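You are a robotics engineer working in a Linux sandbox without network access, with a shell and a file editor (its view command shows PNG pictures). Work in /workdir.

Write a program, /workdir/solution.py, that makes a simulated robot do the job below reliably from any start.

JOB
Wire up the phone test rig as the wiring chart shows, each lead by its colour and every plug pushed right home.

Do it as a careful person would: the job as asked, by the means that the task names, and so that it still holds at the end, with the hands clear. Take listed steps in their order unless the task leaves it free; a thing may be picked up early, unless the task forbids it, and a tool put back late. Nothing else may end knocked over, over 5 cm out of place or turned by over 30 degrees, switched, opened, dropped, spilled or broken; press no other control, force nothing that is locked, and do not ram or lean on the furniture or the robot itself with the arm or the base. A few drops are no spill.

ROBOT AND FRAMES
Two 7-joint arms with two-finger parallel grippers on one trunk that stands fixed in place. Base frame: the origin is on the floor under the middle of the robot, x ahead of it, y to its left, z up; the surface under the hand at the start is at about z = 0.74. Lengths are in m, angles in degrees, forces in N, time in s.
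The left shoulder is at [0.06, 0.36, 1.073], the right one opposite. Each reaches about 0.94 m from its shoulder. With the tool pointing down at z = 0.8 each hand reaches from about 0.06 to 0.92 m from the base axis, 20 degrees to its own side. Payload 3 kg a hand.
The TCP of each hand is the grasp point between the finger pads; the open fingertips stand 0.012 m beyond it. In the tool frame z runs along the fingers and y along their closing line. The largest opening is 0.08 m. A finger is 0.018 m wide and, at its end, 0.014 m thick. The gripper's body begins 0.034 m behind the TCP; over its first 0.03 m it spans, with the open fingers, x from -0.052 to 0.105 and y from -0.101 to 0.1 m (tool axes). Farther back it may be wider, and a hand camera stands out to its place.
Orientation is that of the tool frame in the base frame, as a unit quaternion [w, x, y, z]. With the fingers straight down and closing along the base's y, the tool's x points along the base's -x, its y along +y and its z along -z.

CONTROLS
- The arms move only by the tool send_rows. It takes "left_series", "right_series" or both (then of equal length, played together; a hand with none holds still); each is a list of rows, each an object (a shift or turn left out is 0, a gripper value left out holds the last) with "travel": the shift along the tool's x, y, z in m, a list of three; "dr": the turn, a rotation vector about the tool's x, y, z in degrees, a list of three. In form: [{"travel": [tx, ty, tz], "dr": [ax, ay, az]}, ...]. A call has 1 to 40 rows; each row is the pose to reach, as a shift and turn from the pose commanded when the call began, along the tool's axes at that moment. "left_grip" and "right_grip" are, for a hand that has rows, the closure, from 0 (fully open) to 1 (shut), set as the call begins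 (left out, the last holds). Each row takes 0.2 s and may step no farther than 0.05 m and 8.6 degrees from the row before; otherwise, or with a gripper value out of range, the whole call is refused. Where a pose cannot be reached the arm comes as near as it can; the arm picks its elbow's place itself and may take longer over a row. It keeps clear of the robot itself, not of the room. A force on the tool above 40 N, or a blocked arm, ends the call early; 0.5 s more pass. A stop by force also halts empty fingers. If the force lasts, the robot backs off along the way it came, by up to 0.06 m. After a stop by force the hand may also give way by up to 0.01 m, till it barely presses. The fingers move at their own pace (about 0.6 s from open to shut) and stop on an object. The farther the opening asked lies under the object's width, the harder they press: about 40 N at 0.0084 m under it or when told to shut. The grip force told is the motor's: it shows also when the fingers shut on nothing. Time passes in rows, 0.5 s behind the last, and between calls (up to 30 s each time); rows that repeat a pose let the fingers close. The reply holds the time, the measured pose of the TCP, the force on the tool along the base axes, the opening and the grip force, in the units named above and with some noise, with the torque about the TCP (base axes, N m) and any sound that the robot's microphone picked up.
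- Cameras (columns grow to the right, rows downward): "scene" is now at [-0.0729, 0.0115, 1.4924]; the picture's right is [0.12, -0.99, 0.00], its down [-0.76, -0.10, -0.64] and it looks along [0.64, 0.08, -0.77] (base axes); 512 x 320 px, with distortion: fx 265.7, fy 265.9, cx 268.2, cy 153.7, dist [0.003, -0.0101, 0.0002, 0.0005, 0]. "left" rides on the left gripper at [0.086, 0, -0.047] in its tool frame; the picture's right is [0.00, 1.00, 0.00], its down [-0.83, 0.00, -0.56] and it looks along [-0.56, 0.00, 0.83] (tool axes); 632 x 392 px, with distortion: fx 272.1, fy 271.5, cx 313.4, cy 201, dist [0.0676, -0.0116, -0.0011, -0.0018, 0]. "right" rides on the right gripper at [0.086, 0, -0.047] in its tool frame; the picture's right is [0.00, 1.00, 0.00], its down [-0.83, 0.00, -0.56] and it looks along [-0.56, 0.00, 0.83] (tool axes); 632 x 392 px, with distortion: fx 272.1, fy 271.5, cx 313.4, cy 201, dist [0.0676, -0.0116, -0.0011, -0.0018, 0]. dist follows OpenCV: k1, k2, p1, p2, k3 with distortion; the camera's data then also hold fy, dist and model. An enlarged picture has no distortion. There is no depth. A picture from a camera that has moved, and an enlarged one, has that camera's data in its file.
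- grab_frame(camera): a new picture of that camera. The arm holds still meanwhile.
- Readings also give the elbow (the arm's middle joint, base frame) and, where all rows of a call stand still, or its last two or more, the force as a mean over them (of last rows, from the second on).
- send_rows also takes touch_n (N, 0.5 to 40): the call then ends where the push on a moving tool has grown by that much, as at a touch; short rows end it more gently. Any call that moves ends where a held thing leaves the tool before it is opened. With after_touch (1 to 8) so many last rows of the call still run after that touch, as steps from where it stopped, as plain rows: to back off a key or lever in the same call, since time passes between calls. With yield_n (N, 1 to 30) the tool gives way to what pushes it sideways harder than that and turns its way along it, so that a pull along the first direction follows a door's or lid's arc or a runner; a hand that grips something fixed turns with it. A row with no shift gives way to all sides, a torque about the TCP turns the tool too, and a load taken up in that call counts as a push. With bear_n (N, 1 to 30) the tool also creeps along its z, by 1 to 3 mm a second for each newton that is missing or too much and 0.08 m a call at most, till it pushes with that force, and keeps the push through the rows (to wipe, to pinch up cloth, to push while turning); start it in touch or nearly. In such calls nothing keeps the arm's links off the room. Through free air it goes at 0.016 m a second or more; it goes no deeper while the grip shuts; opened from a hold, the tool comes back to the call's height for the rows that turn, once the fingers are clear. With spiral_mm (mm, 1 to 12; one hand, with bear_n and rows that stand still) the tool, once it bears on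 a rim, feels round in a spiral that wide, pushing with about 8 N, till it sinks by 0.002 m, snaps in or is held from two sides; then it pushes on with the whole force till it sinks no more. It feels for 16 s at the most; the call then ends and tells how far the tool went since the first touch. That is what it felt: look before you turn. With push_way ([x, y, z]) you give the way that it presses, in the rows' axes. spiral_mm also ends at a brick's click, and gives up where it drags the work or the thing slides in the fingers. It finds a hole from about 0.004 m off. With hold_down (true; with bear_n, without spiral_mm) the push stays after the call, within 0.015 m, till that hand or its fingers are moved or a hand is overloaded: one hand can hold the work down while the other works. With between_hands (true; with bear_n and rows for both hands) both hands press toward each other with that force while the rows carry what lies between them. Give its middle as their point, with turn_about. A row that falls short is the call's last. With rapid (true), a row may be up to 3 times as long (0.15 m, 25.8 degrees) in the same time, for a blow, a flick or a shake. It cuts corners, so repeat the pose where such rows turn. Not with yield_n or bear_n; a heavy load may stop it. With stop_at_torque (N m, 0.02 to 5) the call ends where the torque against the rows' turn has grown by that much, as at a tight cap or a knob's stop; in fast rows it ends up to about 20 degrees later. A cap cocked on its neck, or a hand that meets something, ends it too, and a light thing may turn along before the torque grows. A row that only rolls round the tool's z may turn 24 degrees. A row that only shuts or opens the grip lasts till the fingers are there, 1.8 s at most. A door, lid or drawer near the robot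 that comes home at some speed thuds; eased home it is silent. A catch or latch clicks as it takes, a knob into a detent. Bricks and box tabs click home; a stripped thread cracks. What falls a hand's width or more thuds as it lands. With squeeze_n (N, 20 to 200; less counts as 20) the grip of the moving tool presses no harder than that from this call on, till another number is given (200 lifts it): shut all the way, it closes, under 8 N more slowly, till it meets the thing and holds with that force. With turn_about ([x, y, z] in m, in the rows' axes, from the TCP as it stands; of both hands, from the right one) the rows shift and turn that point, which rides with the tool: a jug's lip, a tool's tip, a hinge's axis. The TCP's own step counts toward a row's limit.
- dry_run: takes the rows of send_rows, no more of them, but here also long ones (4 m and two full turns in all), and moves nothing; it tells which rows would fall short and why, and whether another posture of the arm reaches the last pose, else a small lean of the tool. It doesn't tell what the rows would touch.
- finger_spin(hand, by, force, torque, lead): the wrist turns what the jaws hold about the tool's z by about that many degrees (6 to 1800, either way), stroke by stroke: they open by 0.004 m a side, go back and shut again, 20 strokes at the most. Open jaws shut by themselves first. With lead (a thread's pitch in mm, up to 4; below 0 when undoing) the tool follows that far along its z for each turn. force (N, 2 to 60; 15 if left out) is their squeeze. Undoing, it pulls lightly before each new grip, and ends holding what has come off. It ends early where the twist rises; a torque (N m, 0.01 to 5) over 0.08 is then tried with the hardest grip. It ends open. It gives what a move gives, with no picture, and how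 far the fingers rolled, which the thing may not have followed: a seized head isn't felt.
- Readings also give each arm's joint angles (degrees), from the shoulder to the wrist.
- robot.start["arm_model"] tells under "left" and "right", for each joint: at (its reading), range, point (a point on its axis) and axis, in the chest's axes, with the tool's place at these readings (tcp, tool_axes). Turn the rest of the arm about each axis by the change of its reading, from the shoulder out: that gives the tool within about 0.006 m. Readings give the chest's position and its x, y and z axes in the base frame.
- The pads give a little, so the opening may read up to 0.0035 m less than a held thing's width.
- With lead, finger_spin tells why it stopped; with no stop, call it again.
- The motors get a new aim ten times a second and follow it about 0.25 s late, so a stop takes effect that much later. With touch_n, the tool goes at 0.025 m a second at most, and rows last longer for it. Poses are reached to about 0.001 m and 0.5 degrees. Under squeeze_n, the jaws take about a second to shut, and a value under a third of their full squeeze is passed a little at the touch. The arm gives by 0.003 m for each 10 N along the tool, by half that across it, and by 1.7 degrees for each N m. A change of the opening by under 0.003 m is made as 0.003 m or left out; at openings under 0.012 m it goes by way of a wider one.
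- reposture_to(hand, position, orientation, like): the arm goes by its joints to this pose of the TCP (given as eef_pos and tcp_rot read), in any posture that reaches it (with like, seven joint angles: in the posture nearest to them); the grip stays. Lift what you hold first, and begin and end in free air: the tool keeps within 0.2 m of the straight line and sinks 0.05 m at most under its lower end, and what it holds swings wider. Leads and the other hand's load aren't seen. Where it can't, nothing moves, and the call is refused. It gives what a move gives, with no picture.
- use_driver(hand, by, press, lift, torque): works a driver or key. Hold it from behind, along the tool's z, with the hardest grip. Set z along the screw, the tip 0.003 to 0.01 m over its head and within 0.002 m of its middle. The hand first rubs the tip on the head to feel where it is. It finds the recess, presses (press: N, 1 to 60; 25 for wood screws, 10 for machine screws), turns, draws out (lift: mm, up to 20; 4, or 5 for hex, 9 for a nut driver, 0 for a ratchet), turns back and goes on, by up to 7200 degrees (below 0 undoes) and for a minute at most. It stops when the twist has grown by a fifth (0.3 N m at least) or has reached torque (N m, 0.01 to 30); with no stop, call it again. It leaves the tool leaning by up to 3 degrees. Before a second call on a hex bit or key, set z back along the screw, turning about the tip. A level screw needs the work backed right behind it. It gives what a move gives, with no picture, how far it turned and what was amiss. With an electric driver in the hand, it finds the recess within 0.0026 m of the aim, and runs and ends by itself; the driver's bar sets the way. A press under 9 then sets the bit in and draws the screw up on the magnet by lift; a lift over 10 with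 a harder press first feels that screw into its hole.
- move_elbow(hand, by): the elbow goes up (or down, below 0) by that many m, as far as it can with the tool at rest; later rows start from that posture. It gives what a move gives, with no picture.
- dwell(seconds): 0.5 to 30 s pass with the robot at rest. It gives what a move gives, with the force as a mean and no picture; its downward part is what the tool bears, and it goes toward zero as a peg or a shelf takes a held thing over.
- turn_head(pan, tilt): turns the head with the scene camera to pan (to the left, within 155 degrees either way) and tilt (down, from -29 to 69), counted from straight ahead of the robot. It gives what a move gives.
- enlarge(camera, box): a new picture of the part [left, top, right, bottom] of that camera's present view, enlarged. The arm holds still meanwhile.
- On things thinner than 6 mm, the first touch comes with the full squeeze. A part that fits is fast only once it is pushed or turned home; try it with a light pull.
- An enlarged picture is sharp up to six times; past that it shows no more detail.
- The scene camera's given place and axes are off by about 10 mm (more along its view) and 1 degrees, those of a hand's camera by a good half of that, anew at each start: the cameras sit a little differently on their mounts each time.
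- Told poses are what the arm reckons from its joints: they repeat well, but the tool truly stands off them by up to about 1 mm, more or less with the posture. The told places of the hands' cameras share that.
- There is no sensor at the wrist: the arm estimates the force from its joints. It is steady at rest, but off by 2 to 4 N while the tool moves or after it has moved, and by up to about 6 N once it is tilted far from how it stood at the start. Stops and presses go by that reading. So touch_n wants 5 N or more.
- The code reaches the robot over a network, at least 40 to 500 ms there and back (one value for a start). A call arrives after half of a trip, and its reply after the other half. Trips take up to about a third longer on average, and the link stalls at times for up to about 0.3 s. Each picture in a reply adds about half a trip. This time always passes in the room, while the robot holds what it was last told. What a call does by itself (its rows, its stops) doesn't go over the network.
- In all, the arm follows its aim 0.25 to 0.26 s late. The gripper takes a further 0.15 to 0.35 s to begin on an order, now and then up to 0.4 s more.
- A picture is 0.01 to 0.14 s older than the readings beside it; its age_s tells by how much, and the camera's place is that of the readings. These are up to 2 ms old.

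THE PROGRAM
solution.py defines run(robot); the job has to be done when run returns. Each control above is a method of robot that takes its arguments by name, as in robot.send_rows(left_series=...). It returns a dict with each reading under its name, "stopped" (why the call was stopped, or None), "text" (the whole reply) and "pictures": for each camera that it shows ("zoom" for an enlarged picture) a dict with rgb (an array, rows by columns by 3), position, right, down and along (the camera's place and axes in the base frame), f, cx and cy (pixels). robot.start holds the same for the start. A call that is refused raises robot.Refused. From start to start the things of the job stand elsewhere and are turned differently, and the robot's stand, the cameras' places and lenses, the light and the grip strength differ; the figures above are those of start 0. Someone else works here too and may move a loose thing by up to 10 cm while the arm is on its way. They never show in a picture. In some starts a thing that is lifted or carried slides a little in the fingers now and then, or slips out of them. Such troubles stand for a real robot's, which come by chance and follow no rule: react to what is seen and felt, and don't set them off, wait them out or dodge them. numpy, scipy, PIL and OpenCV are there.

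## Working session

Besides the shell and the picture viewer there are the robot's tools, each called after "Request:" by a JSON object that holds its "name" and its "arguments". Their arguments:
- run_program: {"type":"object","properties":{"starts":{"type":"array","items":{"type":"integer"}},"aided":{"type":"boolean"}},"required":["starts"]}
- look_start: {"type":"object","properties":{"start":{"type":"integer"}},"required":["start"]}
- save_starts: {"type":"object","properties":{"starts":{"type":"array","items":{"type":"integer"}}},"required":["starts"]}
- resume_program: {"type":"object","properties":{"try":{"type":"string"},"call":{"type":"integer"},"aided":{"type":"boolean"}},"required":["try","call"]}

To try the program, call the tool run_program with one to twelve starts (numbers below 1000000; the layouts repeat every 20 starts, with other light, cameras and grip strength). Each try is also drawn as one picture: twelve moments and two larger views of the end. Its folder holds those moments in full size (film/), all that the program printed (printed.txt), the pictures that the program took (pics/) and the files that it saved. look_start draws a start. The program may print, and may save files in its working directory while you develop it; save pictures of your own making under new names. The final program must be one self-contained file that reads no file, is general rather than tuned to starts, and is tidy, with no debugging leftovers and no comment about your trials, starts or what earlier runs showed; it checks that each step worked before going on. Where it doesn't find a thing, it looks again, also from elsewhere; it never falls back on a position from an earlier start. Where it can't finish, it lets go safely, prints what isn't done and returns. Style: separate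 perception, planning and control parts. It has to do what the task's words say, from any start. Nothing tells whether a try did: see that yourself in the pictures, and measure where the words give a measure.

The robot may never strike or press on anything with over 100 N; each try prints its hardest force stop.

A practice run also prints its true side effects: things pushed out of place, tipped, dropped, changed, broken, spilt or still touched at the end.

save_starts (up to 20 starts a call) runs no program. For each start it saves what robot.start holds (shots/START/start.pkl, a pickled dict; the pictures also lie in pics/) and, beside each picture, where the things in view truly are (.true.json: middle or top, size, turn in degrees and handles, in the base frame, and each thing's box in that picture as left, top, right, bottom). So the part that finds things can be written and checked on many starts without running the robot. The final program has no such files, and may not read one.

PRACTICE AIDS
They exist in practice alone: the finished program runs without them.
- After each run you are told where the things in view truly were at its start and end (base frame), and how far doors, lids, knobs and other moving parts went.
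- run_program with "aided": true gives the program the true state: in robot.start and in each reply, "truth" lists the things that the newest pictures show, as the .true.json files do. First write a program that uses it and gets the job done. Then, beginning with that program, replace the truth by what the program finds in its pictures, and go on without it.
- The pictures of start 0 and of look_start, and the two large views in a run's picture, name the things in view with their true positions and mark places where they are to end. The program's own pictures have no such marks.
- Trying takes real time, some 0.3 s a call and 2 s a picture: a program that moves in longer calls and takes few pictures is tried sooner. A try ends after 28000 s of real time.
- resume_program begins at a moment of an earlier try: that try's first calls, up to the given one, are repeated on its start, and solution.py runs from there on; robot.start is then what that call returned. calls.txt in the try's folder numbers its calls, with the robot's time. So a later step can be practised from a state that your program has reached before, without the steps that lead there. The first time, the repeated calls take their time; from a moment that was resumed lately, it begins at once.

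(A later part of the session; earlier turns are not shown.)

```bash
            middle = self.meter + (offset if arm.side == "left" else -offset) * EY
            for yaw, lean, distance, above in ((0, 0, 0.2, 0.01), (35, 25, 0.2, 0.01), (0, 45, 0.2, 0.05),
                                               (-35, 25, 0.2, 0.01), (0, 28, 0.22, 0.01)):
                pose = looking_at(middle, attitude(yaw, lean), distance)
                arm.move(pose.shifted(above * EZ), opening=0.08, rest=3)
                pictures.append(arm.look(middle + above * EZ, 1.5).picture)
            found = calibrate(pictures, self.meter)
            if found:
                arm.mount, arm.sockets = found
                return
        raise Mishap(f"the {arm.side} hand didn't find the sockets")

    def devices(self, arm):
        return Obstacles(device_boxes(arm.sockets) + self.bulky)

    def obstacles(self, arm):
        plugs = [plugged_box(arm.sockets[k], SOCKETS[k].kind) for k in self.plugged]
        return Obstacles(self.devices(arm).boxes + [standing_box(low, high, high[2]) for low, high in plugs])

    def travel(self, arm, goal, opening=None, rest=1):
        arm.move(*self.obstacles(arm).route(arm.aim, goal, max(arm.opening, opening or 0)), opening=opening, rest=rest)
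        arm.settle()

    def survey(self, arm, aside=0.0, back=0.0):
        """A map of the table from above this hand's half of the rig."""
        face = arm.sockets[:, 0].mean()
        across = arm.sockets[2 if arm.side == "left" else 8, 1] + (0.03 if arm.side == "left" else 0.0)
        place = np.array([face - 0.13 - back, across + aside, TABLE_Z + 0.33])
        self.travel(arm, camera_pose(place, attitude(0, -25)), rest=2)
        view = arm.look()
        view.hide(*arm.fingers(0.002), *[box_points(*plugged_box(arm.sockets[k], SOCKETS[k].kind, 0.002)) for k in self.plugged])
        table = TableMap(view, face)
        if aside == back == 0.0:
            self.bulky = [standing_box(low, high + 0.1 * EX, TABLE_Z + 0.08) for low, high in table.bulky]
        DEBUG("survey", bulky=[np.round([low[0] - face, low[1], high[1]], 3) for low, high in self.bulky])
        return table

    # ---- choosing and taking a plug

    def open_sockets(self, arm, colour=None, kind=None):
        return [k for k, socket in enumerate(SOCKETS) if k not in self.plugged and socket.hand == arm.side
                and colour in (None, self.colours[k]) and kind in (None, socket.kind)]

    def socket_for(self, arm, plug, others):
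        """The open socket for this plug; of two like ones, the left for the left plug."""
        sockets = self.open_sockets(arm, plug.colour, plug.kind)
        if len(sockets) == 2 and others:
            return sockets[int(plug.front[1] < others[0].front[1])]
        return min(sockets, key=lambda k: abs(arm.sockets[k, 1] - plug.front[1]), default=None)

    def loose_plugs(self, arm, table):
        """Yields plugs with their sockets, each made sure of in an enlarged picture.

        Those near the rig and near their sockets come first: plugged cables would hang over them later.
        """
        finds = []
        for colour in dict.fromkeys(self.colours[k] for k in self.open_sockets(arm)):
            sockets = self.open_sockets(arm, colour)
            kinds = sorted({SOCKETS[k].kind for k in sockets})
            plugs = distinct([plug for kind in kinds for plug in table.find_plugs(colour, kind)])[:len(sockets) + 1]
            DEBUG("finds", colour=colour, plugs=[(p.kind, np.round(p.front[:2], 3), p.yaw, round(p.score, 2)) for p in plugs])
            for rank, plug in enumerate(plugs):
                others = [other for other in plugs[:len(sockets)] if other is not plug]
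                way = arm.sockets[self.socket_for(arm, plug, others)] - plug.front
                doubt = rank >= len(sockets) or plug.score < 0.5
                finds.append((way[0] + abs(way[1]) + 0.05 * self.failures[colour] + doubt, plug, kinds, others))
        for _, guess, kinds, others in sorted(finds, key=lambda find: find[0]):
            plug = identify_plug(arm.look(middle_of(guess), 4), guess, kinds)
            DEBUG("plug", plug=plug)
            if plug.score > 0.55:
                yield plug, self.socket_for(arm, plug, others)

    def take(self, arm, plug, k, grasp, table):
        """Grasps the plug, if it still lies there, and lifts it. Returns the grasp as it was made."""
        self.travel(arm, grasp.pose.shifted(0.045 * EZ), grasp.opening)
        seen = refit_plug(arm.look(middle_of(plug), 3), plug)
        DEBUG("hover", d=(seen.front - plug.front) * 1000, yaw=seen.yaw - plug.yaw, q=seen.score)
        if seen.score < 0.5:
            raise Mishap(f"the {plug.colour} plug is no longer where it was")
        if np.linalg.norm(seen.front - plug.front) < 0.004:
            ahead = heading(seen.yaw)
            seen = seen._replace(front=seen.front + (plug.front - seen.front) @ ahead / 2 * ahead)
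        grasp = plan_grasp(seen, arm.sockets[k], self.devices(arm), self.obstacles(arm), table) or grasp
        arm.move(grasp.pose.shifted(0.025 * EZ), grasp.pose.shifted(0.008 * EZ), grasp.pose, opening=grasp.opening, step=0.02)
        arm.set_fingers(0.0)
        width = SHAPES[plug.kind].width
        DEBUG("gripped", gap=arm.opening, force=arm.force, err=(arm.pose.position - grasp.pose.position) * 1000)
        if not width - 0.0028 < arm.opening < width + 0.0005:
            arm.set_fingers(grasp.opening)
            raise Mishap(f"the fingers didn't close on the {plug.colour} plug alone")
        return grasp

    def lay_down(self, arm, grasp):
        self.travel(arm, grasp.pose.shifted(0.025 * EZ), rest=0)
        arm.move(grasp.pose.shifted(0.003 * EZ), step=0.01, rest=0)
        arm.set_fingers(grasp.opening)

    def shift(self, arm, plug, k, table):
        """Draws a plug by its cable to a place where it can be taken."""
        plan = plan_shift(plug, arm.sockets[k], self.devices(arm), self.obstacles(arm), table)
        DEBUG("shift", plan=plan and (plan[0].position, plan[2].position))
        if plan is None:
            raise Mishap(f"the {plug.colour} lead can't be reached")
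        pinch, opening, end = plan
        self.travel(arm, pinch.shifted(0.03 * EZ), opening, rest=0)
        arm.move(pinch.shifted(0.008 * EZ), pinch, step=0.02)
        arm.set_fingers(0.0)
        DEBUG("pinched", gap=arm.opening)
        if arm.opening > 0.0005:
            route = self.obstacles(arm).route(pinch.shifted(0.015 * EZ), end.shifted(0.015 * EZ), arm.opening)
            arm.move(pinch.shifted(0.015 * EZ), *route, end, step=0.02, rest=0)
        arm.set_fingers(opening)

    # ---- plugging in

    def check_held(self, arm, kind):
        if arm.opening < SHAPES[kind].width - 0.0035:
            raise Mishap("the plug slipped out of the fingers")

    def sight(self, arm, k, hold):
        """Holds the plug a little under the socket's line, where one picture shows both. Returns both as seen."""
        kind, place = SOCKETS[k].kind, arm.sockets[k]
        shape = SHAPES[kind]
        below = 0.008 if hold.lean > 22 else 0.005
        self.travel(arm, seated_pose(place, hold).shifted([-shape.tip - 0.018, 0, -below]))
        self.check_held(arm, kind)
        view = arm.look(held_frame(arm.pose, hold).place([-0.012, 0, 0.001]), 3.5)
        hold = measure_hold(view, arm.pose, self.colours[k], kind, hold)
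        if hold is None:
            return None, None
        view.hide(*arm.fingers(0.0008), held_frame(arm.pose, hold).place(body_points(shape) * [1, 1.1, 1.1]))
        return find_socket(view, place, kind, 0.004, whole=False), hold

    def push_home(self, arm, seat, kind, insist):
        """Feeds the tip into the socket and pushes ever harder till the plug snaps in."""
        tip = SHAPES[kind].tip
        arm.move(seat.shifted(-(tip + 0.008) * EX), seat.shifted(-(tip + 0.003) * EX), step=0.006)
        self.check_held(arm, kind)
        arm.aim, idle = arm.pose, arm.force[0]
        lead = 0.0045 - tip
        for _ in range(12):
            stopped = arm.play(arm.aim.steps_to(seat.shifted(lead * EX), 0.0015))
            depth, push = arm.pose.position[0] - seat.position[0], idle - arm.force[0]
            DEBUG("push", lead=lead * 1000, at=(arm.pose.position - seat.position) * 1000, tip=(depth + tip) * 1000, push=push, f=arm.force, heard=arm.reading.get("heard"))
            if "snap" in str(arm.reading.get("heard")):
                return True
            if stopped or push > 31 or depth > 0.003 or (depth + tip < 0.0012 and push > 7 and not insist):
                return False
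            lead += float(np.clip((34 - push) / 3000, 0.001, 0.0035))
        return False

    def release(self, arm, k):
        """Lets go of a seated plug, with no more room between the fingers than its neighbours leave."""
        width = SHAPES[SOCKETS[k].kind].width
        room = min([abs(SOCKETS[n].offset - SOCKETS[k].offset) - SHAPES[SOCKETS[n].kind].width / 2
                    for n in self.plugged if n != k] + [1.0])
        arm.play([arm.aim.shifted(min(arm.pose.position[0] - arm.aim.position[0] + 0.002, 0) * EX)])
        arm.set_fingers(float(np.clip(2 * (room - 0.015), width + 0.0025, width + 0.008)))
        arm.move(arm.aim.shifted([-0.002, 0, 0.012]), arm.aim.shifted([-0.008, 0, 0.035]), step=0.012, rest=0)

    def plug_in(self, arm, k, grasp):
        kind, hold = SOCKETS[k].kind, grasp.hold
        arm.move(arm.aim.shifted(0.03 * EZ), step=0.015, rest=0)
        for attempt in range(3):
            place, hold = self.sight(arm, k, hold)
            if place is None or abs(hold.lean - grasp.hold.lean) > 6:
                break
            seat = seated_pose(place, hold)
            if self.push_home(arm, seat, kind, insist=attempt > 0):
                self.plugged.add(k)
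                self.release(arm, k)
                return
            arm.play(arm.aim.steps_to(seat.shifted(-(SHAPES[kind].tip + 0.008) * EX), 0.004))
            self.check_held(arm, kind)
        self.lay_down(arm, grasp)
        raise Mishap(f"the {self.colours[k]} plug didn't go into the {SOCKETS[k].name} socket")

    # ---- the whole job

    def do_next(self, arm):
        """Plugs in the handiest plug, or frees one that can't be taken as it lies."""
        for aside, back in ((0.0, 0.0), (0.12, 0.05), (-0.12, 0.05)):
            table, hindered = self.survey(arm, aside, back), []
            for plug, k in self.loose_plugs(arm, table):
                grasp = plan_grasp(plug, arm.sockets[k], self.devices(arm), self.obstacles(arm), table)
                DEBUG("grasp", k=k, grasp=grasp and (grasp.hold.lean, grasp.opening, grasp.clutter))
                if grasp and grasp.clutter < 15 and self.failures[plug.colour] % 3 < 2:
                    self.failures[plug.colour] += 1
                    self.plug_in(arm, k, self.take(arm, plug, k, grasp, table))
                    self.failures[plug.colour] = 0
                    return
                hindered.append((plug, k))
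            if hindered:
                plug, k = hindered[0]
                self.failures[plug.colour] += self.failures[plug.colour] % 3 == 2
                return self.shift(arm, plug, k, table)
        raise Mishap("no loose plug was found")

    def recover(self, arm):
        """Lets go and rises clear of the table."""
        arm.aim = arm.pose
        arm.set_fingers(max(arm.opening + 0.004, 0.016))
        arm.play(arm.aim.steps_to(arm.aim.shifted(0.04 * EZ), 0.015))

    def wire_side(self, arm):
        for _ in range(16):
            if not self.open_sockets(arm):
                break
            try:
                self.do_next(arm)
            except Mishap as mishap:
                print(f"Trying again: {mishap}.")
                DEBUG("MISHAP", what=str(mishap))
                self.recover(arm)

    def run(self):
        for arm in self.arms.values():
            self.park(arm)
        self.study_scene()
        for arm in self.arms.values():
            self.calibrate(arm)
            self.wire_side(arm)
            self.survey(arm)
            DEBUG("end", arm=arm, wiring=self)
            self.park(arm)


def run(robot):
    wiring = Wiring(robot)
    try:
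        wiring.run()
    except Mishap as mishap:
        print(f"Stopped: {mishap}.")
    missing = [socket.name for k, socket in enumerate(SOCKETS) if k not in wiring.plugged]
    print(f"Not plugged in: {', '.join(missing)}." if missing else "All twelve plugs are home.")
E
cat > devwrap.py <<'E'


# ---- development only
import pickle as _pk, traceback as _tb, time as _time
np.set_printoptions(precision=4,suppress=True,linewidth=250)
_OUT=open('out.txt','w'); _LOG=[]; _ST={'t':0,'n':0}
def _fmt(v):
    if isinstance(v,(float,np.floating)): return f'{v:.4g}'
    if isinstance(v,np.ndarray): return str(np.round(v,4 if abs(v).max()<1.2 else 1))
    return str(v).replace('np.float64','').replace('array','').replace('\n','')
def DEBUG(tag,**k):
    if tag=='end':
        arm=k['arm']
        for n in k['wiring'].plugged:
            if SOCKETS[n].hand==arm.side: arm.look(arm.sockets[n]-0.015*EX,4)
        _truth=[t for t in _ST.get('truth') or [] if 'plug' in t['name']]
        return
    print(f"{_ST['t']:.0f}s c{_ST['n']} p{len(_LOG)-1} {tag}",*[f'{a}={_fmt(b)}' for a,b in k.items()],file=_OUT,flush=True)
class _Rec:
    def __init__(s,r): s._r=r; s.start=r.start; s.Refused=r.Refused
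    def __getattr__(s,name):
        def call(**k):
            import sys
            r=getattr(s._r,name)(**k); _ST['n']+=1; _ST['t']=r.get('time',_ST['t'])
            if name in('grab_frame','enlarge'):
                f=sys._getframe(1); loc={}
                if f.f_code.co_name=='look':
                    arm=f.f_locals['self']; loc={'mount':arm.mount,'pose':tuple(arm.pose),'gap':arm.opening,'sockets':arm.sockets}; f=f.f_back
                for a in('hold','plug','guess','k','kind'):
                    if a in f.f_locals: v=f.f_locals[a]; loc[a]=tuple(v) if isinstance(v,tuple) else v
                p=dict(r['pictures']['zoom' if name=='enlarge' else k['camera']]); p['rgb']=cv2.imencode('.png',p['rgb'])[1]
                _LOG.append(dict(cam=k['camera'],tag=f.f_code.co_name,pic=p,truth=r.get('truth'),t=_ST['t'],**loc))
            elif r.get('stopped') or r.get('heard'): DEBUG('  >>',stopped=r.get('stopped'),heard=r.get('heard'))
            return r
        return call
_run=run
def run(robot):
    try: _run(_Rec(robot))
    except Exception: print(_tb.format_exc()[-600:]); _tb.print_exc(file=_OUT)
    finally:
        DEBUG('finished',cpu=_time.process_time()); _pk.dump(_LOG,open('log.pkl','wb'))
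E
cat > mk.sh <<'E'
#!/bin/bash
# dev build: ./mk.sh [extra.py] ; final build: ./mk.sh final
cd /workdir
if [ "$1" = final ]; then cat src/*.py | grep -v '^ *DEBUG(' > solution.py; else cat src/*.py $1 devwrap.py > solution.py; fi
python3 -m py_compile solution.py && wc -l solution.py
E
cat >> S.py <<'E'
def DEBUG(tag,**k): DBG[tag]=k
def getlog(run):
    L=pickle.load(open(f'/workdir/runs/{run}/log.pkl','rb'))
    for l in L:
        if l['pic']['rgb'].ndim<3: l['pic']['rgb']=cv2.imdecode(l['pic']['rgb'],1)
    return L
E
cat > t11.py <<'E'
from S import *
L=pickle.load(open(f'runs/007_start1/log.pkl','rb'))
for i,l in enumerate(L):
    if not l['tag'].startswith(('held','before')): continue
    h=l['cam']; v=View(l['pic'],l['mount']); tool=Pose(*toolframe(l,h))
    c,k=[('blue','usb'),('blue','phone'),('black','banana'),('yellow','power'),('green','audio')][(i>12)+(i>20)+(i>28)+(i>40)]
    sh=SHAPES[k]; hold=Hold(attitude(0,28).T@[0.020,0,sh.height/2-0.0155],28)
    t0=time.time(); r=measure_hold(v,tool,c,k,hold)
    tr=[t for t in l['truth'] if t['name']==f'{c} {k} plug' and np.linalg.norm(t['centre']-tool.position)<0.04]
    print(i,l['tag'],c,k,{a:np.round(b,2) for a,b in DBG['hold'].items()},tr[0]['tilt'],round(time.time()-t0,2))
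    if l['tag'].startswith('before') and r:
        S={'usb':[0.7035,0.2804,0.7753],'phone':[0.7034,0.361,0.7752],'banana':[0.7042,0.0853,0.7754],'power':[0.7045,-0.2207,0.7764]}[k]
        v.hide(*[tool.place(box_points(*b)) for b in finger_boxes(l['state'][h+'_finger_gap'],0.0008)],held_frame(tool,r).place(body_points(sh)*[1,1.1,1.1]))
        find_socket(v,np.array(S),k,0.004,False); print('     ',DBG['socket'])
C=pickle.load(open('tmp/cal.pkl','rb'))
for s in (0,3,4,10,17):
    L=pickle.load(open(f'runs/004_start{s}/log.pkl','rb'))
    for l in L:
        if l['tag']=='top':
            v=View(l['pic'],C[s,l['cam']][0]); S=C[s,l['cam']][1]; fx=S[5,0]
            t0=time.time(); M=TableMap(v,fx)
            print(s,l['cam'],[(np.round(a[:2]-[fx,S[0,1]],3),np.round(b[:2]-[fx,S[0,1]],3)) for a,b in M.bulky])
            ob=Obstacles(device_boxes(S)+[standing_box(a,b+0.1*EX,0.82) for a,b in M.bulky])
            for c,ks in ({'blue':(0,1),'red':(2,4),'black':(3,5)} if l['cam']=='left' else {'white':(6,8),'yellow':(7,11),'green':(9,10)}).items():
                P=distinct(sum([M.find_plugs(c,k) for k in KINDS[c]],[]))[:3]
                o=[]
                for p in P[:2]:
                    k=[k for k in ks if SOCKETS[k].kind==p.kind][0]
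                    g=plan_grasp(p,S[k],ob,ob,M)
                    o.append(g and (g.hold.lean,round(g.opening,3),int(g.clutter)))
                    if not g or g.clutter>15:
                        t1=time.time(); r=plan_shift(p,S[k],ob,ob,M); o.append(('shift',p.front[:2],r and (r[0].position[:2],r[2].position[:2]),round(time.time()-t1,1)))
                print('   ',c,[round(p.score,2) for p in P],o)
            print('   t',time.time()-t0)
E
python3 t11.py
```

```text
6 held0 blue usb {'shift': array([ 1.67,  0.63, -1.09]), 'q': np.float64(0.76), 'up': np.float64(-0.89), 'pitch': np.float64(-0.25), 'edge': np.float32(0.99)} 90 0.14
7 held blue usb {'shift': array([ 1.99,  0.37, -1.17]), 'q': np.float64(0.76), 'up': np.float64(-0.93), 'pitch': np.float64(0.25), 'edge': np.float32(0.84)} 90 0.1
8 before blue usb {'shift': array([ 0.04,  0.4 , -0.86]), 'q': np.float64(0.65), 'up': np.float64(-0.86), 'pitch': np.float64(0.0), 'edge': np.float32(0.99)} 90 0.09
      {'score': 0.6981120109558105, 'shift': array([ 0.    ,  0.4308, -0.3869])}
9 before2 blue usb {'shift': array([ 0.07,  0.35, -0.13]), 'q': np.float64(0.65), 'up': np.float64(-0.13), 'pitch': np.float64(6.0), 'edge': np.float32(0.81)} 85 0.09
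      {'score': 0.6431064605712891, 'shift': array([ 0.    ,  0.4495, -0.6823])}
14 held0 blue phone {'shift': array([-0.77,  0.55, -1.06]), 'q': np.float64(0.85), 'up': np.float64(-1.16), 'pitch': np.float64(0.5), 'edge': np.float32(0.7)} 90 0.1
15 held blue phone {'shift': array([-0.2 ,  0.54, -1.04]), 'q': np.float64(0.82), 'up': np.float64(-1.07), 'pitch': np.float64(0.25), 'edge': np.float32(0.99)} 90 0.09
16 before blue phone {'shift': array([ 1.07,  0.44, -1.15]), 'q': np.float64(0.64), 'up': np.float64(-1.01), 'pitch': np.float64(0.25), 'edge': np.float32(1.0)} 90 0.09
      {'score': 0.7720434069633484, 'shift': array([ 0.    ,  0.8724, -0.2498])}
17 before2 blue phone {'shift': array([ 1.08,  0.67, -1.39]), 'q': np.float64(0.62), 'up': np.float64(-1.24), 'pitch': np.float64(6.0), 'edge': np.float32(0.98)} 96 0.09
      {'score': 0.8005943298339844, 'shift': array([ 0.    ,  0.958 , -0.2792])}
22 held0 black banana {'shift': array([ 1.65,  0.45, -2.29]), 'q': np.float64(0.63), 'up': np.float64(-2.08), 'pitch': np.float64(1.0), 'edge': np.float32(0.66)} 90 0.09
23 held black banana {'shift': array([-2.39,  0.83, -0.6 ]), 'q': np.float64(0.66), 'up': np.float64(-0.9), 'pitch': np.float64(0.5), 'edge': np.float32(0.88)} 90 0.1
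24 before black banana {'shift': array([ 1.04,  1.05, -2.  ]), 'q': np.float64(0.52), 'up': np.float64(-1.87), 'pitch': np.float64(0.25), 'edge': np.float32(0.91)} 90 0.08
      {'score': 0.584233283996582, 'shift': array([ 0.    , -0.275 , -0.4223])}
25 before2 black banana {'shift': array([1.58, 1.59, 0.94]), 'q': np.float64(0.43), 'up': np.float64(1.09), 'pitch': np.float64(2.5), 'edge': np.float32(0.57)} 110 0.09
      {'score': 0.4770089089870453, 'shift': array([ 0.    , -0.1536, -0.3596])}
35 held0 yellow power {'shift': array([-3.1 ,  0.33,  1.02]), 'q': np.float64(0.83), 'up': np.float64(0.58), 'pitch': np.float64(0.5), 'edge': np.float32(0.53)} 90 0.08
36 held yellow power {'shift': array([-1.72,  0.04,  1.33]), 'q': np.float64(0.83), 'up': np.float64(1.09), 'pitch': np.float64(0.5), 'edge': np.float32(0.65)} 90 0.08
37 before yellow power {'shift': array([-2.2 ,  0.83,  1.33]), 'q': np.float64(0.82), 'up': np.float64(1.02), 'pitch': np.float64(0.5), 'edge': np.float32(1.0)} 90 0.08
      {'score': 0.9321501851081848, 'shift': array([ 0.    , -0.0317,  0.1611])}
38 before2 yellow power {'shift': array([-3.57,  0.11,  1.75]), 'q': np.float64(0.82), 'up': np.float64(1.75), 'pitch': np.float64(4.0), 'edge': np.float32(0.56)} 85 0.08
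      {'score': 0.8385553359985352, 'shift': array([0.    , 0.1445, 0.2521])}
0 left [(array([-0.106,  0.111]), array([-0.008,  0.221])), (array([-0.117, -0.439]), array([-0.008, -0.242]))]
    blue [0.84, 0.76] [None, ('shift', array([0.6928, 0.2863]), (array([0.562 , 0.3731]), array([0.4624, 0.2263])), 0.2), (24, np.float64(0.025), 0)]
    red [0.87, 0.85] [None, ('shift', array([0.648 , 0.0015]), (array([0.5534, 0.0345]), array([0.4503, 0.0115])), 0.1), None, ('shift', array([0.6668, 0.0541]), (array([0.6184, 0.0727]), array([0.4983, 0.1741])), 0.1)]
    black [0.8, 0.79, 0.54] [None, ('shift', array([0.6387, 0.1339]), (array([0.5965, 0.102 ]), array([0.5442, 0.1539])), 0.1), None, ('shift', array([0.6108, 0.18  ]), (array([0.5708, 0.1515]), array([0.5582, 0.15  ])), 0.0)]
   t 1.4180476665496826
0 right [(array([-0.036, -0.639]), array([-0.008, -0.598])), (array([-0.116, -0.8  ]), array([-0.046, -0.78 ]))]
    white [0.89, 0.84, 0.67] [(16, np.float64(0.022), 0), (16, np.float64(0.025), 28), ('shift', array([ 0.6668, -0.0476]), (array([ 0.6202, -0.0437]), array([ 0.5941, -0.0776])), 0.0)]
    yellow [0.77, 0.69] [(16, np.float64(0.025), 4), None, ('shift', array([ 0.5194, -0.2637]), (array([ 0.4431, -0.2477]), array([ 0.4488, -0.3137])), 0.1)]
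    green [0.77, 0.77] [(16, np.float64(0.02), 0), (16, np.float64(0.02), 0)]
   t 1.3598377704620361
3 left [(array([-0.107,  0.113]), array([-0.008,  0.221])), (array([-0.091, -0.426]), array([-0.008, -0.193]))]
    blue [0.88, 0.79] [None, ('shift', array([0.5679, 0.2717]), (array([0.4649, 0.3286]), array([0.3716, 0.2417])), 0.1), (24, np.float64(0.025), 0)]
    red [0.86, 0.86] [None, ('shift', array([0.5925, 0.0674]), (array([0.495 , 0.1015]), array([0.3756, 0.0774])), 0.2), None, ('shift', array([0.5709, 0.0157]), (array([0.4735, 0.0525]), array([0.3756, 0.0757])), 0.1)]
    black [0.81, 0.81, 0.6] [None, ('shift', array([0.5389, 0.1478]), (array([0.4963, 0.1723]), array([0.4476, 0.1578])), 0.0), None, ('shift', array([0.5112, 0.0995]), (array([0.415 , 0.1507]), array([0.3876, 0.1495])), 0.1)]
   t 1.5149297714233398
3 right []
    white [0.9, 0.82, 0.68] [(28, np.float64(0.025), 0), (16, np.float64(0.025), 0)]
    yellow [0.78, 0.76] [(32, np.float64(0.02), 0), (16, np.float64(0.025), 0)]
    green [0.75, 0.75] [(16, np.float64(0.02), 0), (16, np.float64(0.02), 67), ('shift', array([ 0.509 , -0.1832]), (array([ 0.4431, -0.1957]), array([ 0.3892, -0.1132])), 0.0)]
   t 1.246823787689209
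4 left [(array([-0.104,  0.111]), array([-0.008,  0.217])), (array([-0.03 , -0.313]), array([-0.008, -0.264]))]
    blue [0.87, 0.76] [None, ('shift', array([0.6164, 0.3594]), (array([0.5547, 0.3579]), array([0.499 , 0.2894])), 0.1), (20, np.float64(0.025), 0)]
    red [0.85, 0.84, 0.31] [(24, np.float64(0.02), 0), (24, np.float64(0.02), 50), ('shift', array([0.5292, 0.0438]), (array([0.4803, 0.0484]), array([0.4588, 0.0638])), 0.0)]
    black [0.8, 0.76, 0.53] [None, ('shift', array([0.55 , 0.176]), (array([0.5022, 0.187 ]), array([0.4986, 0.146 ])), 0.0), None, ('shift', array([0.5638, 0.2298]), (array([0.516, 0.241]), array([0.5086, 0.1998])), 0.0)]
   t 0.8804912567138672
4 right [(array([-0.033, -0.336]), array([-0.008, -0.291])), (array([-0.033, -0.661]), array([-0.008, -0.618])), (array([-0.108, -0.809]), array([-0.038, -0.78 ]))]
    white [0.88, 0.82, 0.67] [(16, np.float64(0.022), 16), ('shift', array([0.6038, 0.0522]), (array([0.5623, 0.0689]), array([ 0.5326, -0.0078])), 0.0), None, ('shift', array([0.6315, 0.1022]), (array([0.5841, 0.1191]), array([ 0.5268, -0.0078])), 0.0)]
    yellow [0.78, 0.76] [None, ('shift', array([ 0.4915, -0.1478]), (array([ 0.4485, -0.1663]), array([ 0.4308, -0.1178])), 0.0), None, ('shift', array([ 0.5127, -0.1984]), (array([ 0.4338, -0.2326]), array([ 0.4313, -0.2484])), 0.1)]
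    green [0.76, 0.76] [(28, np.float64(0.027), 3), (24, np.float64(0.02), 0)]
   t 1.3993277549743652
10 left [(array([-0.106,  0.112]), array([-0.008,  0.207])), (array([-0.064, -0.45 ]), array([-0.008, -0.26 ]))]
    blue [0.7, 0.62] [(24, np.float64(0.025), 0), (20, np.float64(0.025), 0)]
    red [0.88, 0.84, 0.3] [(24, np.float64(0.02), 0), None, ('shift', array([ 0.5369, -0.1029]), (array([ 0.4874, -0.1294]), array([ 0.4438, -0.0829])), 0.0)]
    black [0.79, 0.71, 0.5] [None, ('shift', array([0.5309, 0.0345]), (array([0.4822, 0.0404]), array([0.4779, 0.0045])), 0.0), None, ('shift', array([0.5382, 0.0899]), (array([0.4895, 0.0955]), array([0.4879, 0.0599])), 0.0)]
   t 0.9779613018035889
10 right [(array([-0.112, -0.821]), array([-0.042, -0.781]))]
    white [0.83, 0.77, 0.66] [(16, np.float64(0.022), 78), ('shift', array([ 0.464 , -0.1708]), (array([ 0.4194, -0.1763]), array([ 0.4121, -0.2308])), 0.1), (16, np.float64(0.025), 35), ('shift', array([ 0.4637, -0.1242]), (array([ 0.3374, -0.1339]), array([ 0.301 , -0.0642])), 0.1)]
    yellow [0.81, 0.78] [(28, np.float64(0.02), 0), (16, np.float64(0.025), 0)]
    green [0.77, 0.75] [(16, np.float64(0.02), 0), (16, np.float64(0.02), 0)]
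   t 1.0646259784698486
17 left [(array([-0.105,  0.115]), array([-0.008,  0.205])), (array([-0.04 , -0.377]), array([-0.011, -0.309]))]
    blue [0.83, 0.69] [None, ('shift', array([0.6594, 0.2802]), (array([0.5089, 0.3119]), array([0.4459, 0.1902])), 0.2), None, ('shift', array([0.6471, 0.2225]), (array([0.548 , 0.2443]), array([0.4979, 0.1925])), 0.1)]
    red [0.84, 0.83] [(24, np.float64(0.02), 0), (24, np.float64(0.02), 0)]
    black [0.79, 0.74, 0.57] [(24, np.float64(0.02), 0), (24, np.float64(0.02), 0)]
   t 1.1425080299377441
17 right [(array([-0.106, -0.819]), array([-0.037, -0.78 ]))]
    white [0.83, 0.76, 0.69] [(16, np.float64(0.022), 0), (16, np.float64(0.025), 37), ('shift', array([ 0.5065, -0.0797]), (array([ 0.4597, -0.0797]), array([ 0.4595, -0.1197])), 0.0)]
    yellow [0.7, 0.62] [(16, np.float64(0.025), 36), ('shift', array([ 0.4677, -0.3285]), (array([ 0.4178, -0.3379]), array([ 0.4257, -0.2085])), 0.0), (32, np.float64(0.02), 0)]
    green [0.77, 0.77] [(16, np.float64(0.02), 0), (16, np.float64(0.02), 0)]
   t 1.0371716022491455
```

```bash
cd /workdir && ls && cat mk.sh && cat src/00_head.py src/10_geometry.py
```

```text
S.py
an.py
dev.py
devlib.py
devwrap.py
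exp1.py
exp2.py
exp3.py
exp4.py
exp5.py
mk.sh
mont.py
pics
runs
shots
show.py
sock.py
solution.py
src
start0
t1.py
t10.py
t11.py
t12.py
t2.py
t3.py
t4.py
t5.py
t6.py
t7.py
t8.py
t9.py
tmp
#!/bin/bash
# dev build: ./mk.sh [extra.py] ; final build: ./mk.sh final
cd /workdir
if [ "$1" = final ]; then cat src/*.py | grep -v '^ *DEBUG(' > solution.py; else cat src/*.py $1 devwrap.py > solution.py; fi
python3 -m py_compile solution.py && wc -l solution.py
"""Wires up the phone test rig as its wiring chart shows.

The program reads the chart, calibrates each hand's camera on the rig's sockets, and then plugs in one
end of a lead after the other: find it, take it, measure it in the fingers, aim it, push it home.
"""
from collections import namedtuple

import cv2
import numpy as np
from scipy import ndimage
from scipy.optimize import least_squares, linear_sum_assignment
from scipy.spatial.transform import Rotation

# ======================================================================
# The shapes of the things
# ======================================================================

TABLE_Z = 0.74
SOCKET_HEIGHT = 0.0355
METER_HEIGHT = 0.078

# The sockets from left to right, as on the chart; the offset is along the row from the meter's middle.
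Socket = namedtuple("Socket", "name kind offset hand")
SOCKETS = [
    Socket("blue phone", "phone", 0.2975, "left"),
    Socket("supply USB", "usb", 0.2175, "left"),
    Socket("supply OUT+", "banana", 0.166, "left"),
    Socket("supply OUT-", "banana", 0.124, "left"),
    Socket("meter IN+", "banana", 0.0603, "left"),
    Socket("meter IN-", "banana", 0.0223, "left"),
    Socket("meter USB A", "usb", -0.020, "right"),
    Socket("meter USB B", "usb", -0.060, "right"),
    Socket("red phone", "phone", -0.1488, "right"),
    Socket("red phone jack", "audio", -0.1756, "right"),
    Socket("speaker AUX", "audio", -0.2405, "right"),
    Socket("speaker DC", "power", -0.2825, "right"),
]

# The lines drawn round a socket: (radius,) or (half width, half height).
SOCKET_OUTLINES = {
    "phone": [(0.0053, 0.0023)],
    "usb": [(0.0072, 0.00335)],
    "banana": [(0.0029,), (0.008,)],
    "audio": [(0.0025,)],
    "power": [(0.0035,)],
}

# The devices: right side and left side from the meter's middle, and height.
DEVICES = [(0.256, 0.338, 0.046), (0.098, 0.245, 0.099), (-0.085, 0.080, 0.080),
           (-0.190, -0.107, 0.045), (-0.304, -0.215, 0.106)]

# A plug's body, and the length of the metal tip before it. A plug's place is the middle of its body's front.
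Shape = namedtuple("Shape", "length width height tip")
SHAPES = {
    "phone": Shape(0.0258, 0.0129, 0.008, 0.0067),
    "usb": Shape(0.0277, 0.0159, 0.009, 0.0092),
    "banana": Shape(0.030, 0.0108, 0.0108, 0.015),
    "audio": Shape(0.028, 0.0108, 0.0108, 0.014),
    "power": Shape(0.027, 0.0108, 0.0108, 0.0095),
}
BOOT_LENGTH = 0.009

# The leads' colours as log(red / green), log(blue / green); white and black have no tint.
TINTS = {"blue": (-0.34, 0.40), "red": (1.0, -0.08), "yellow": (0.2, -1.2), "green": (-0.7, -0.62)}
COLOURS = [*TINTS, "white", "black"]
MAT_TINT = (-0.03, 0.05)


# ======================================================================
# Geometry
# ======================================================================

TOOL_DOWN = np.diag([-1.0, 1.0, -1.0])
EX, EY, EZ = np.eye(3)


class Pose(namedtuple("Pose", "position rotation")):
    """A frame in the room."""

    def place(self, points):
        return self.position + np.asarray(points) @ self.rotation.T

    def local(self, points):
        return (np.asarray(points) - self.position) @ self.rotation

    def shifted(self, shift):
        return Pose(self.position + shift, self.rotation)

    def turn_to(self, other):
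        """The rotation vector to the other pose, in this one's axes and in degrees."""
        return Rotation.from_matrix(self.rotation.T @ other.rotation).as_rotvec(degrees=True)

    def steps_to(self, other, step, angle=8.0):
        shift, twist = other.position - self.position, self.turn_to(other)
        count = max(1, int(np.ceil(max(np.linalg.norm(shift) / step, np.linalg.norm(twist) / angle))))
        return [Pose(self.position + part * shift, self.rotation @ turn(np.radians(part * twist)))
                for part in np.arange(1, count + 1) / count]


def attitude(yaw=0.0, lean=0.0, roll=0.0):
    """Tool frame with the fingers down, leaning ahead by `lean` towards the heading `yaw`."""
    return Rotation.from_euler("ZYX", [yaw, -lean, roll], degrees=True).as_matrix() @ TOOL_DOWN


def heading(yaw):
    return np.array([np.cos(np.radians(yaw)), np.sin(np.radians(yaw)), 0.0])


def turn(vector):
    return Rotation.from_rotvec(vector).as_matrix()


def unit(v):
    return v / (np.linalg.norm(v, axis=-1, keepdims=True) + 1e-12)


def wrap(angle):
    return (angle + 180.0) % 360.0 - 180.0


class View:
    """A picture with its camera, corrected by `mount` (shift and turn in the camera's axes)."""

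    def __init__(self, picture, mount=None):
        self.picture = picture
        self.rgb = picture["rgb"]
        self.size = np.array(self.rgb.shape[1::-1])
        self.axes = np.array([picture["right"], picture["down"], picture["along"]], float).T
        self.position = np.array(picture["position"], float)
        if mount is not None:
            self.position = self.position + self.axes @ mount[:3]
            self.axes = self.axes @ turn(mount[3:])
        self.focal = np.array([picture["f"], picture.get("fy", picture["f"])], float)
        self.centre = np.array([picture["cx"], picture["cy"]], float)
        self.dist = np.array(picture.get("dist", np.zeros(5)), float)
        self.hidden = np.zeros(self.rgb.shape[:2], np.uint8)

    def hide(self, *solids):
        """Leaves out what these convex things, given by their corners, cover."""
        for corners in solids:
            cv2.fillConvexPoly(self.hidden, cv2.convexHull(np.rint(self.project(corners)).astype(np.int32)), 1)
        return self

    def project(self, points):
        local = (np.asarray(points) - self.position) @ self.axes
        depth = np.maximum(local[..., 2], 1e-3)
        x, y = local[..., 0] / depth, local[..., 1] / depth
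        if self.dist.any():
            k1, k2, p1, p2, k3 = self.dist
            r2 = np.minimum(x * x + y * y, 3.0)
            radial = 1 + r2 * (k1 + r2 * (k2 + r2 * k3))
            x, y = (x * radial + 2 * p1 * x * y + p2 * (r2 + 2 * x * x),
                    y * radial + p1 * (r2 + 2 * y * y) + 2 * p2 * x * y)
        return np.stack([x, y], -1) * self.focal + self.centre

    def shows(self, points, margin=0):
        pixels = self.project(points)
        inside = ((pixels >= margin) & (pixels <= self.size - 1 - margin)).all(-1)
        column, row = np.moveaxis(np.clip(pixels, 0, self.size - 1).astype(int), -1, 0)
        return inside & (self.hidden[row, column] == 0)

    def rays(self, pixels):
        matrix = np.array([[self.focal[0], 0, self.centre[0]], [0, self.focal[1], self.centre[1]], [0, 0, 1]])
        flat = cv2.undistortPoints(np.array(pixels, float).reshape(-1, 1, 2), matrix, self.dist).reshape(-1, 2)
        return np.c_[flat, np.ones(len(flat))] @ self.axes.T

    def on_plane(self, pixels, axis, value):
        rays = self.rays(pixels)
        return self.position + rays * ((value - self.position[axis]) / rays[:, axis:axis + 1])

    def sample(self, points):
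        """The picture's colours at a two-dimensional grid of points in the room."""
        pixels = self.project(points).astype(np.float32)
        return cv2.remap(self.rgb, pixels[..., 0], pixels[..., 1], cv2.INTER_CUBIC, borderMode=cv2.BORDER_REPLICATE)

    def box_round(self, point, zoom):
        half = self.size / zoom / 2
        middle = np.clip(self.project(point), half, self.size - half)
        return [int(round(v)) for v in (*(middle - half), *(middle + half))]


def grid(origin, down, right, rows, columns):
    """Points of a plane, `origin` in the middle, for View.sample."""
    i, j = np.mgrid[-rows:rows + 1, -columns:columns + 1]
    return origin + i[..., None] * down + j[..., None] * right


def box_points(low, high, spacing=1.0):
    """Points on the faces of a box, no farther apart than `spacing`."""
    axes = [np.linspace(a, b, int(np.ceil(abs(b - a) / spacing)) + 1) for a, b in zip(low, high)]
    points = np.stack(np.meshgrid(*axes), -1).reshape(-1, 3)
    return points[(np.isclose(points, low) | np.isclose(points, high)).any(1)]


def finger_boxes(opening, margin=0.0):
    """Opposite corners of the two fingers' ends, in the tool's axes."""
    return [((-0.009 - margin, side * (opening / 2 - margin), -0.034),
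             (0.009 + margin, side * (opening / 2 + 0.014 + margin), 0.011 + margin)) for side in (1, -1)]
```

```bash
cd /workdir && cat src/20_rig.py src/25_chart.py
```

```text
# ======================================================================
# Perception: the rig and its sockets
# ======================================================================

def find_meter(view):
    """Rough middle of the meter's socket row from its orange lid, or None."""
    step = 0.002
    points = grid(np.array([0.70, 0.0, TABLE_Z + METER_HEIGHT]), -step * EX, -step * EY, 150, 300)
    hsv = cv2.cvtColor(view.sample(points), cv2.COLOR_RGB2HSV)
    orange = (hsv[..., 0] > 6) & (hsv[..., 0] < 19) & (hsv[..., 1] > 170) & (hsv[..., 2] > 80)
    mask = (orange & view.shows(points)).astype(np.uint8)
    for operation in (cv2.MORPH_CLOSE, cv2.MORPH_OPEN):
        mask = cv2.morphologyEx(mask, operation, np.ones((7, 7)))
    count, labels, stats, _ = cv2.connectedComponentsWithStats(mask)
    for k in sorted(range(1, count), key=lambda k: -stats[k, 4]):
        if 0.14 < stats[k, 2] * step < 0.21 and 0.06 < stats[k, 3] * step < 0.13:
            lid = points[labels == k]
            middle = (lid.min(0) + lid.max(0)) / 2
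            return np.array([middle[0] - 0.045, middle[1], TABLE_Z + SOCKET_HEIGHT])
    return None


def line_strength(rgb, step):
    """Stands out where a thin, light grey line is drawn on a dark or coloured face."""
    grey = np.log(rgb.min(2).astype(np.float32) + 25)
    return cv2.GaussianBlur(grey, (0, 0), 0.0002 / step) - cv2.GaussianBlur(grey, (0, 0), 0.0009 / step)


def socket_template(kind, step, blur):
    shapes = SOCKET_OUTLINES[kind]
    rows, columns = (int((shapes[-1][k] + 0.0015) / step) for k in (-1, 0))
    z, y = np.mgrid[-rows:rows + 1, -columns:columns + 1] * step
    drawn = np.zeros(z.shape, np.float32)
    for shape in shapes:
        off = np.hypot(y, z) - shape[0] if len(shape) == 1 else np.maximum(abs(y) - shape[0], abs(z) - shape[1])
        drawn += np.exp(-0.5 * (off / blur) ** 2)
    return drawn - cv2.GaussianBlur(drawn, (0, 0), 0.0009 / step, borderType=cv2.BORDER_CONSTANT)


def best_match(scores):
    """Row and column of the highest score, from the middle and to part of a pixel, and that score."""
    i, j = np.unravel_index(np.argmax(scores), scores.shape)
    if not (0 < i < scores.shape[0] - 1 and 0 < j < scores.shape[1] - 1):
        return 0.0, 0.0, 0.0

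    def vertex(a, b, c):
        return 0.5 * (a - c) / (a - 2 * b + c - 1e-9)

    return (i + vertex(*scores[i - 1:i + 2, j]) - scores.shape[0] // 2,
            j + vertex(*scores[i, j - 1:j + 2]) - scores.shape[1] // 2, float(scores[i, j]))


def socket_scores(view, place, kind, reach, step, blur):
    """How well the socket's outline matches at each shift within `reach` of `place`."""
    template = socket_template(kind, step, blur)
    extra = int(reach / step)
    points = grid(place, -step * EZ, -step * EY, template.shape[0] // 2 + extra, template.shape[1] // 2 + extra)
    lines = line_strength(view.sample(points), step) * view.shows(points)
    scores = cv2.matchTemplate(lines.astype(np.float32) + 1e-4 * np.cos(np.arange(lines.shape[1], dtype=np.float32)),
                               template, cv2.TM_CCOEFF_NORMED)
    return np.nan_to_num(scores)


def find_socket(view, place, kind, reach=0.0025, whole=True):
    """Where the socket shows on the face through `place`, whole or at least in part, or None."""
    step = 0.00015
    i, j, score = best_match(socket_scores(view, place, kind, reach, step, 0.0004))
    found = place - step * (i * EZ + j * EY)
    if not whole:
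        DEBUG("socket", score=score, shift=(found - place) * 1000)
        return found if score > 0.35 else None
    wide, high = SOCKET_OUTLINES[kind][-1][0], SOCKET_OUTLINES[kind][-1][-1]
    corners = grid(found, (high + 0.001) * EZ, (wide + 0.001) * EY, 1, 1)
    return found if score > 0.55 and view.shows(corners).all() else None


def find_socket_row(view, middle, reach):
    """Where the middle of the meter's socket row seems to be in this view, or None."""
    step, best, found = 0.0004, 2.0, None
    for dx in np.arange(-reach, reach, 0.003):
        total = 0.0
        for socket in SOCKETS:
            place = middle + [dx, socket.offset, 0]
            if view.shows(place, -30):
                scores = socket_scores(view, place, socket.kind, reach, step, 0.0006)
                total = total + cv2.GaussianBlur(cv2.dilate(np.maximum(scores, 0), np.ones((5, 5))), (0, 0), 1.0)
        if np.ndim(total):
            i, j, score = best_match(total)
            if score > best:
                best, found = score, middle + [dx, -j * step, -i * step]
    return found


def adjust_bundle(pictures, sightings, places):
    """Camera mount and socket places that agree best with the sightings (picture, socket, pixel)."""
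    which, socket, pixels = (np.array(column) for column in zip(*sightings))

    def unpack(v):
        moved = places + v[6:9] + np.cross(v[9:12], places - places.mean(0)) + v[12:].reshape(-1, 3)
        return v[:6], moved

    def misfit(v):
        mount, moved = unpack(v)
        seen = np.array([View(p, mount).project(moved) for p in pictures])[which, socket]
        return np.r_[(seen - pixels).ravel() / 0.3, v[:3] / 0.008, v[3:6] / 0.015,
                     v[9:12] / [0.002, 0.002, 0.005], v[12:] / 0.0004]

    start = least_squares(misfit, np.zeros(12 + places.size), x_scale=0.001, max_nfev=10).x
    fit = least_squares(misfit, start, loss="cauchy", f_scale=2.0, x_scale=0.001, max_nfev=20)
    errors = np.linalg.norm(fit.fun[:pixels.size].reshape(-1, 2), axis=1) * 0.3
    return (*unpack(fit.x), errors)


def calibrate(pictures, middle):
    """From one hand's pictures of the sockets: its camera's mount and the sockets' places, or None."""
    offsets = np.array([[0, socket.offset, 0] for socket in SOCKETS])
    guesses, reach = [], 0.05
    for picture in pictures:
        row = find_socket_row(View(picture), middle, reach)
        guesses.append(None if row is None else row + offsets)
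        if row is not None:
            middle, reach = row, 0.024
    mount, places = None, middle + offsets
    for _ in range(2):
        sightings = []
        for n, (picture, guess) in enumerate(zip(pictures, guesses)):
            view = View(picture, mount)
            for k, socket in enumerate(SOCKETS):
                if guess is not None and view.shows(guess[k]):
                    found = find_socket(view, guess[k], socket.kind)
                    if found is not None:
                        sightings.append((n, k, view.project(found)))
        if len({s[0] for s in sightings}) < 4:
            return None
        mount, places, errors = adjust_bundle(pictures, sightings, places.mean(0) + offsets - offsets.mean(0))
        guesses = [places] * len(pictures)
    DEBUG("cal", mount=mount, n=len(errors), med=np.median(errors), worst=errors.max(), ends=places[[0, 5, 11]].ravel())
    return (mount, places) if (errors < 1.0).sum() >= 16 and np.median(errors) < 0.6 else None

# ======================================================================
# Perception: the wiring chart
# ======================================================================

CHART_UP = np.array([np.sin(np.radians(22)), 0.0, np.cos(np.radians(22))])


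def chart_place(meter):
    """About where the chart's drawing stands behind the rig."""
    return np.array([meter[0] + 0.28, meter[1], TABLE_Z + 0.16])


def largest_blob(mask):
    """Middle column, lowest row, width and height of the largest solid patch, or None."""
    solid = cv2.morphologyEx(cv2.morphologyEx(mask.astype(np.uint8), cv2.MORPH_CLOSE, np.ones((7, 3))),
                             cv2.MORPH_OPEN, np.ones((13, 25)))
    count, labels, stats, _ = cv2.connectedComponentsWithStats(solid)
    if count < 2:
        return None
    best = 1 + stats[1:, 4].argmax()
    left, top, width, height = stats[best, :4]
    foot = np.nonzero(labels[top + height - 13:top + height] == best)[1]
    return np.array([foot.mean(), top + height, width, height])


def read_chart(view, meter):
    """The colour of the wire that the chart draws to each socket, or None where it can't be read."""
    step = 0.001
    points = grid(chart_place(meter), -step * CHART_UP, -step * EY, 170, 340)
    rgb = view.sample(points)
    tint = tint_of(rgb)
    paper = lightness_of(rgb) > np.percentile(lightness_of(rgb), 85)
    tint -= np.median(tint[paper], 0)
    above_rig = view.shows(points)
    above_rig[250:] = False
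    blue, red = (largest_blob((likeness(tint, colour) > 0.55) & above_rig) for colour in ("blue", "red"))
    if blue is None or red is None or not 4.5 < (red[0] - blue[0]) / blue[2] < 6.5:
        return None

    # The drawing is to scale: the two phones' boxes stand over their sockets.
    along = (red[:2] - blue[:2]) / (SOCKETS[0].offset - SOCKETS[8].offset)
    down = np.array([-along[1], along[0]])
    shares = []
    for socket in SOCKETS:
        wire = grid(blue[:2] + (SOCKETS[0].offset - socket.offset) * along + 0.025 * down, 0.002 * down, 0.001 * along, 6, 9)
        across = cv2.remap(rgb, *np.moveaxis(wire.astype(np.float32), -1, 0), cv2.INTER_LINEAR).mean(0)
        across = ndimage.uniform_filter1d(across, 4, axis=0)
        wire_tint = tint_of(across) - np.median(tint_of(rgb)[paper], 0)
        share = {colour: min(likeness(wire_tint, colour).max(), 1.0) for colour in TINTS}
        darkness = np.log((across.max() + 8) / (across.max(1).min() + 8))
        plain = 1 - max(share.values()) / 0.7
        share["black"], share["white"] = min(darkness, plain), min(1.2 - darkness, plain)
        shares.append([share[colour] for colour in COLOURS])

    # Each lead has two ends.
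    ends = np.repeat(shares, 2, axis=1)
    sockets, picks = linear_sum_assignment(-ends)
    DEBUG("chart", least=ends[sockets, picks].min(), margin=np.diff(np.sort(shares, 1)[:, -2:]).min())
    return [COLOURS[pick // 2] for pick in picks] if ends[sockets, picks].min() > 0.25 else None
```

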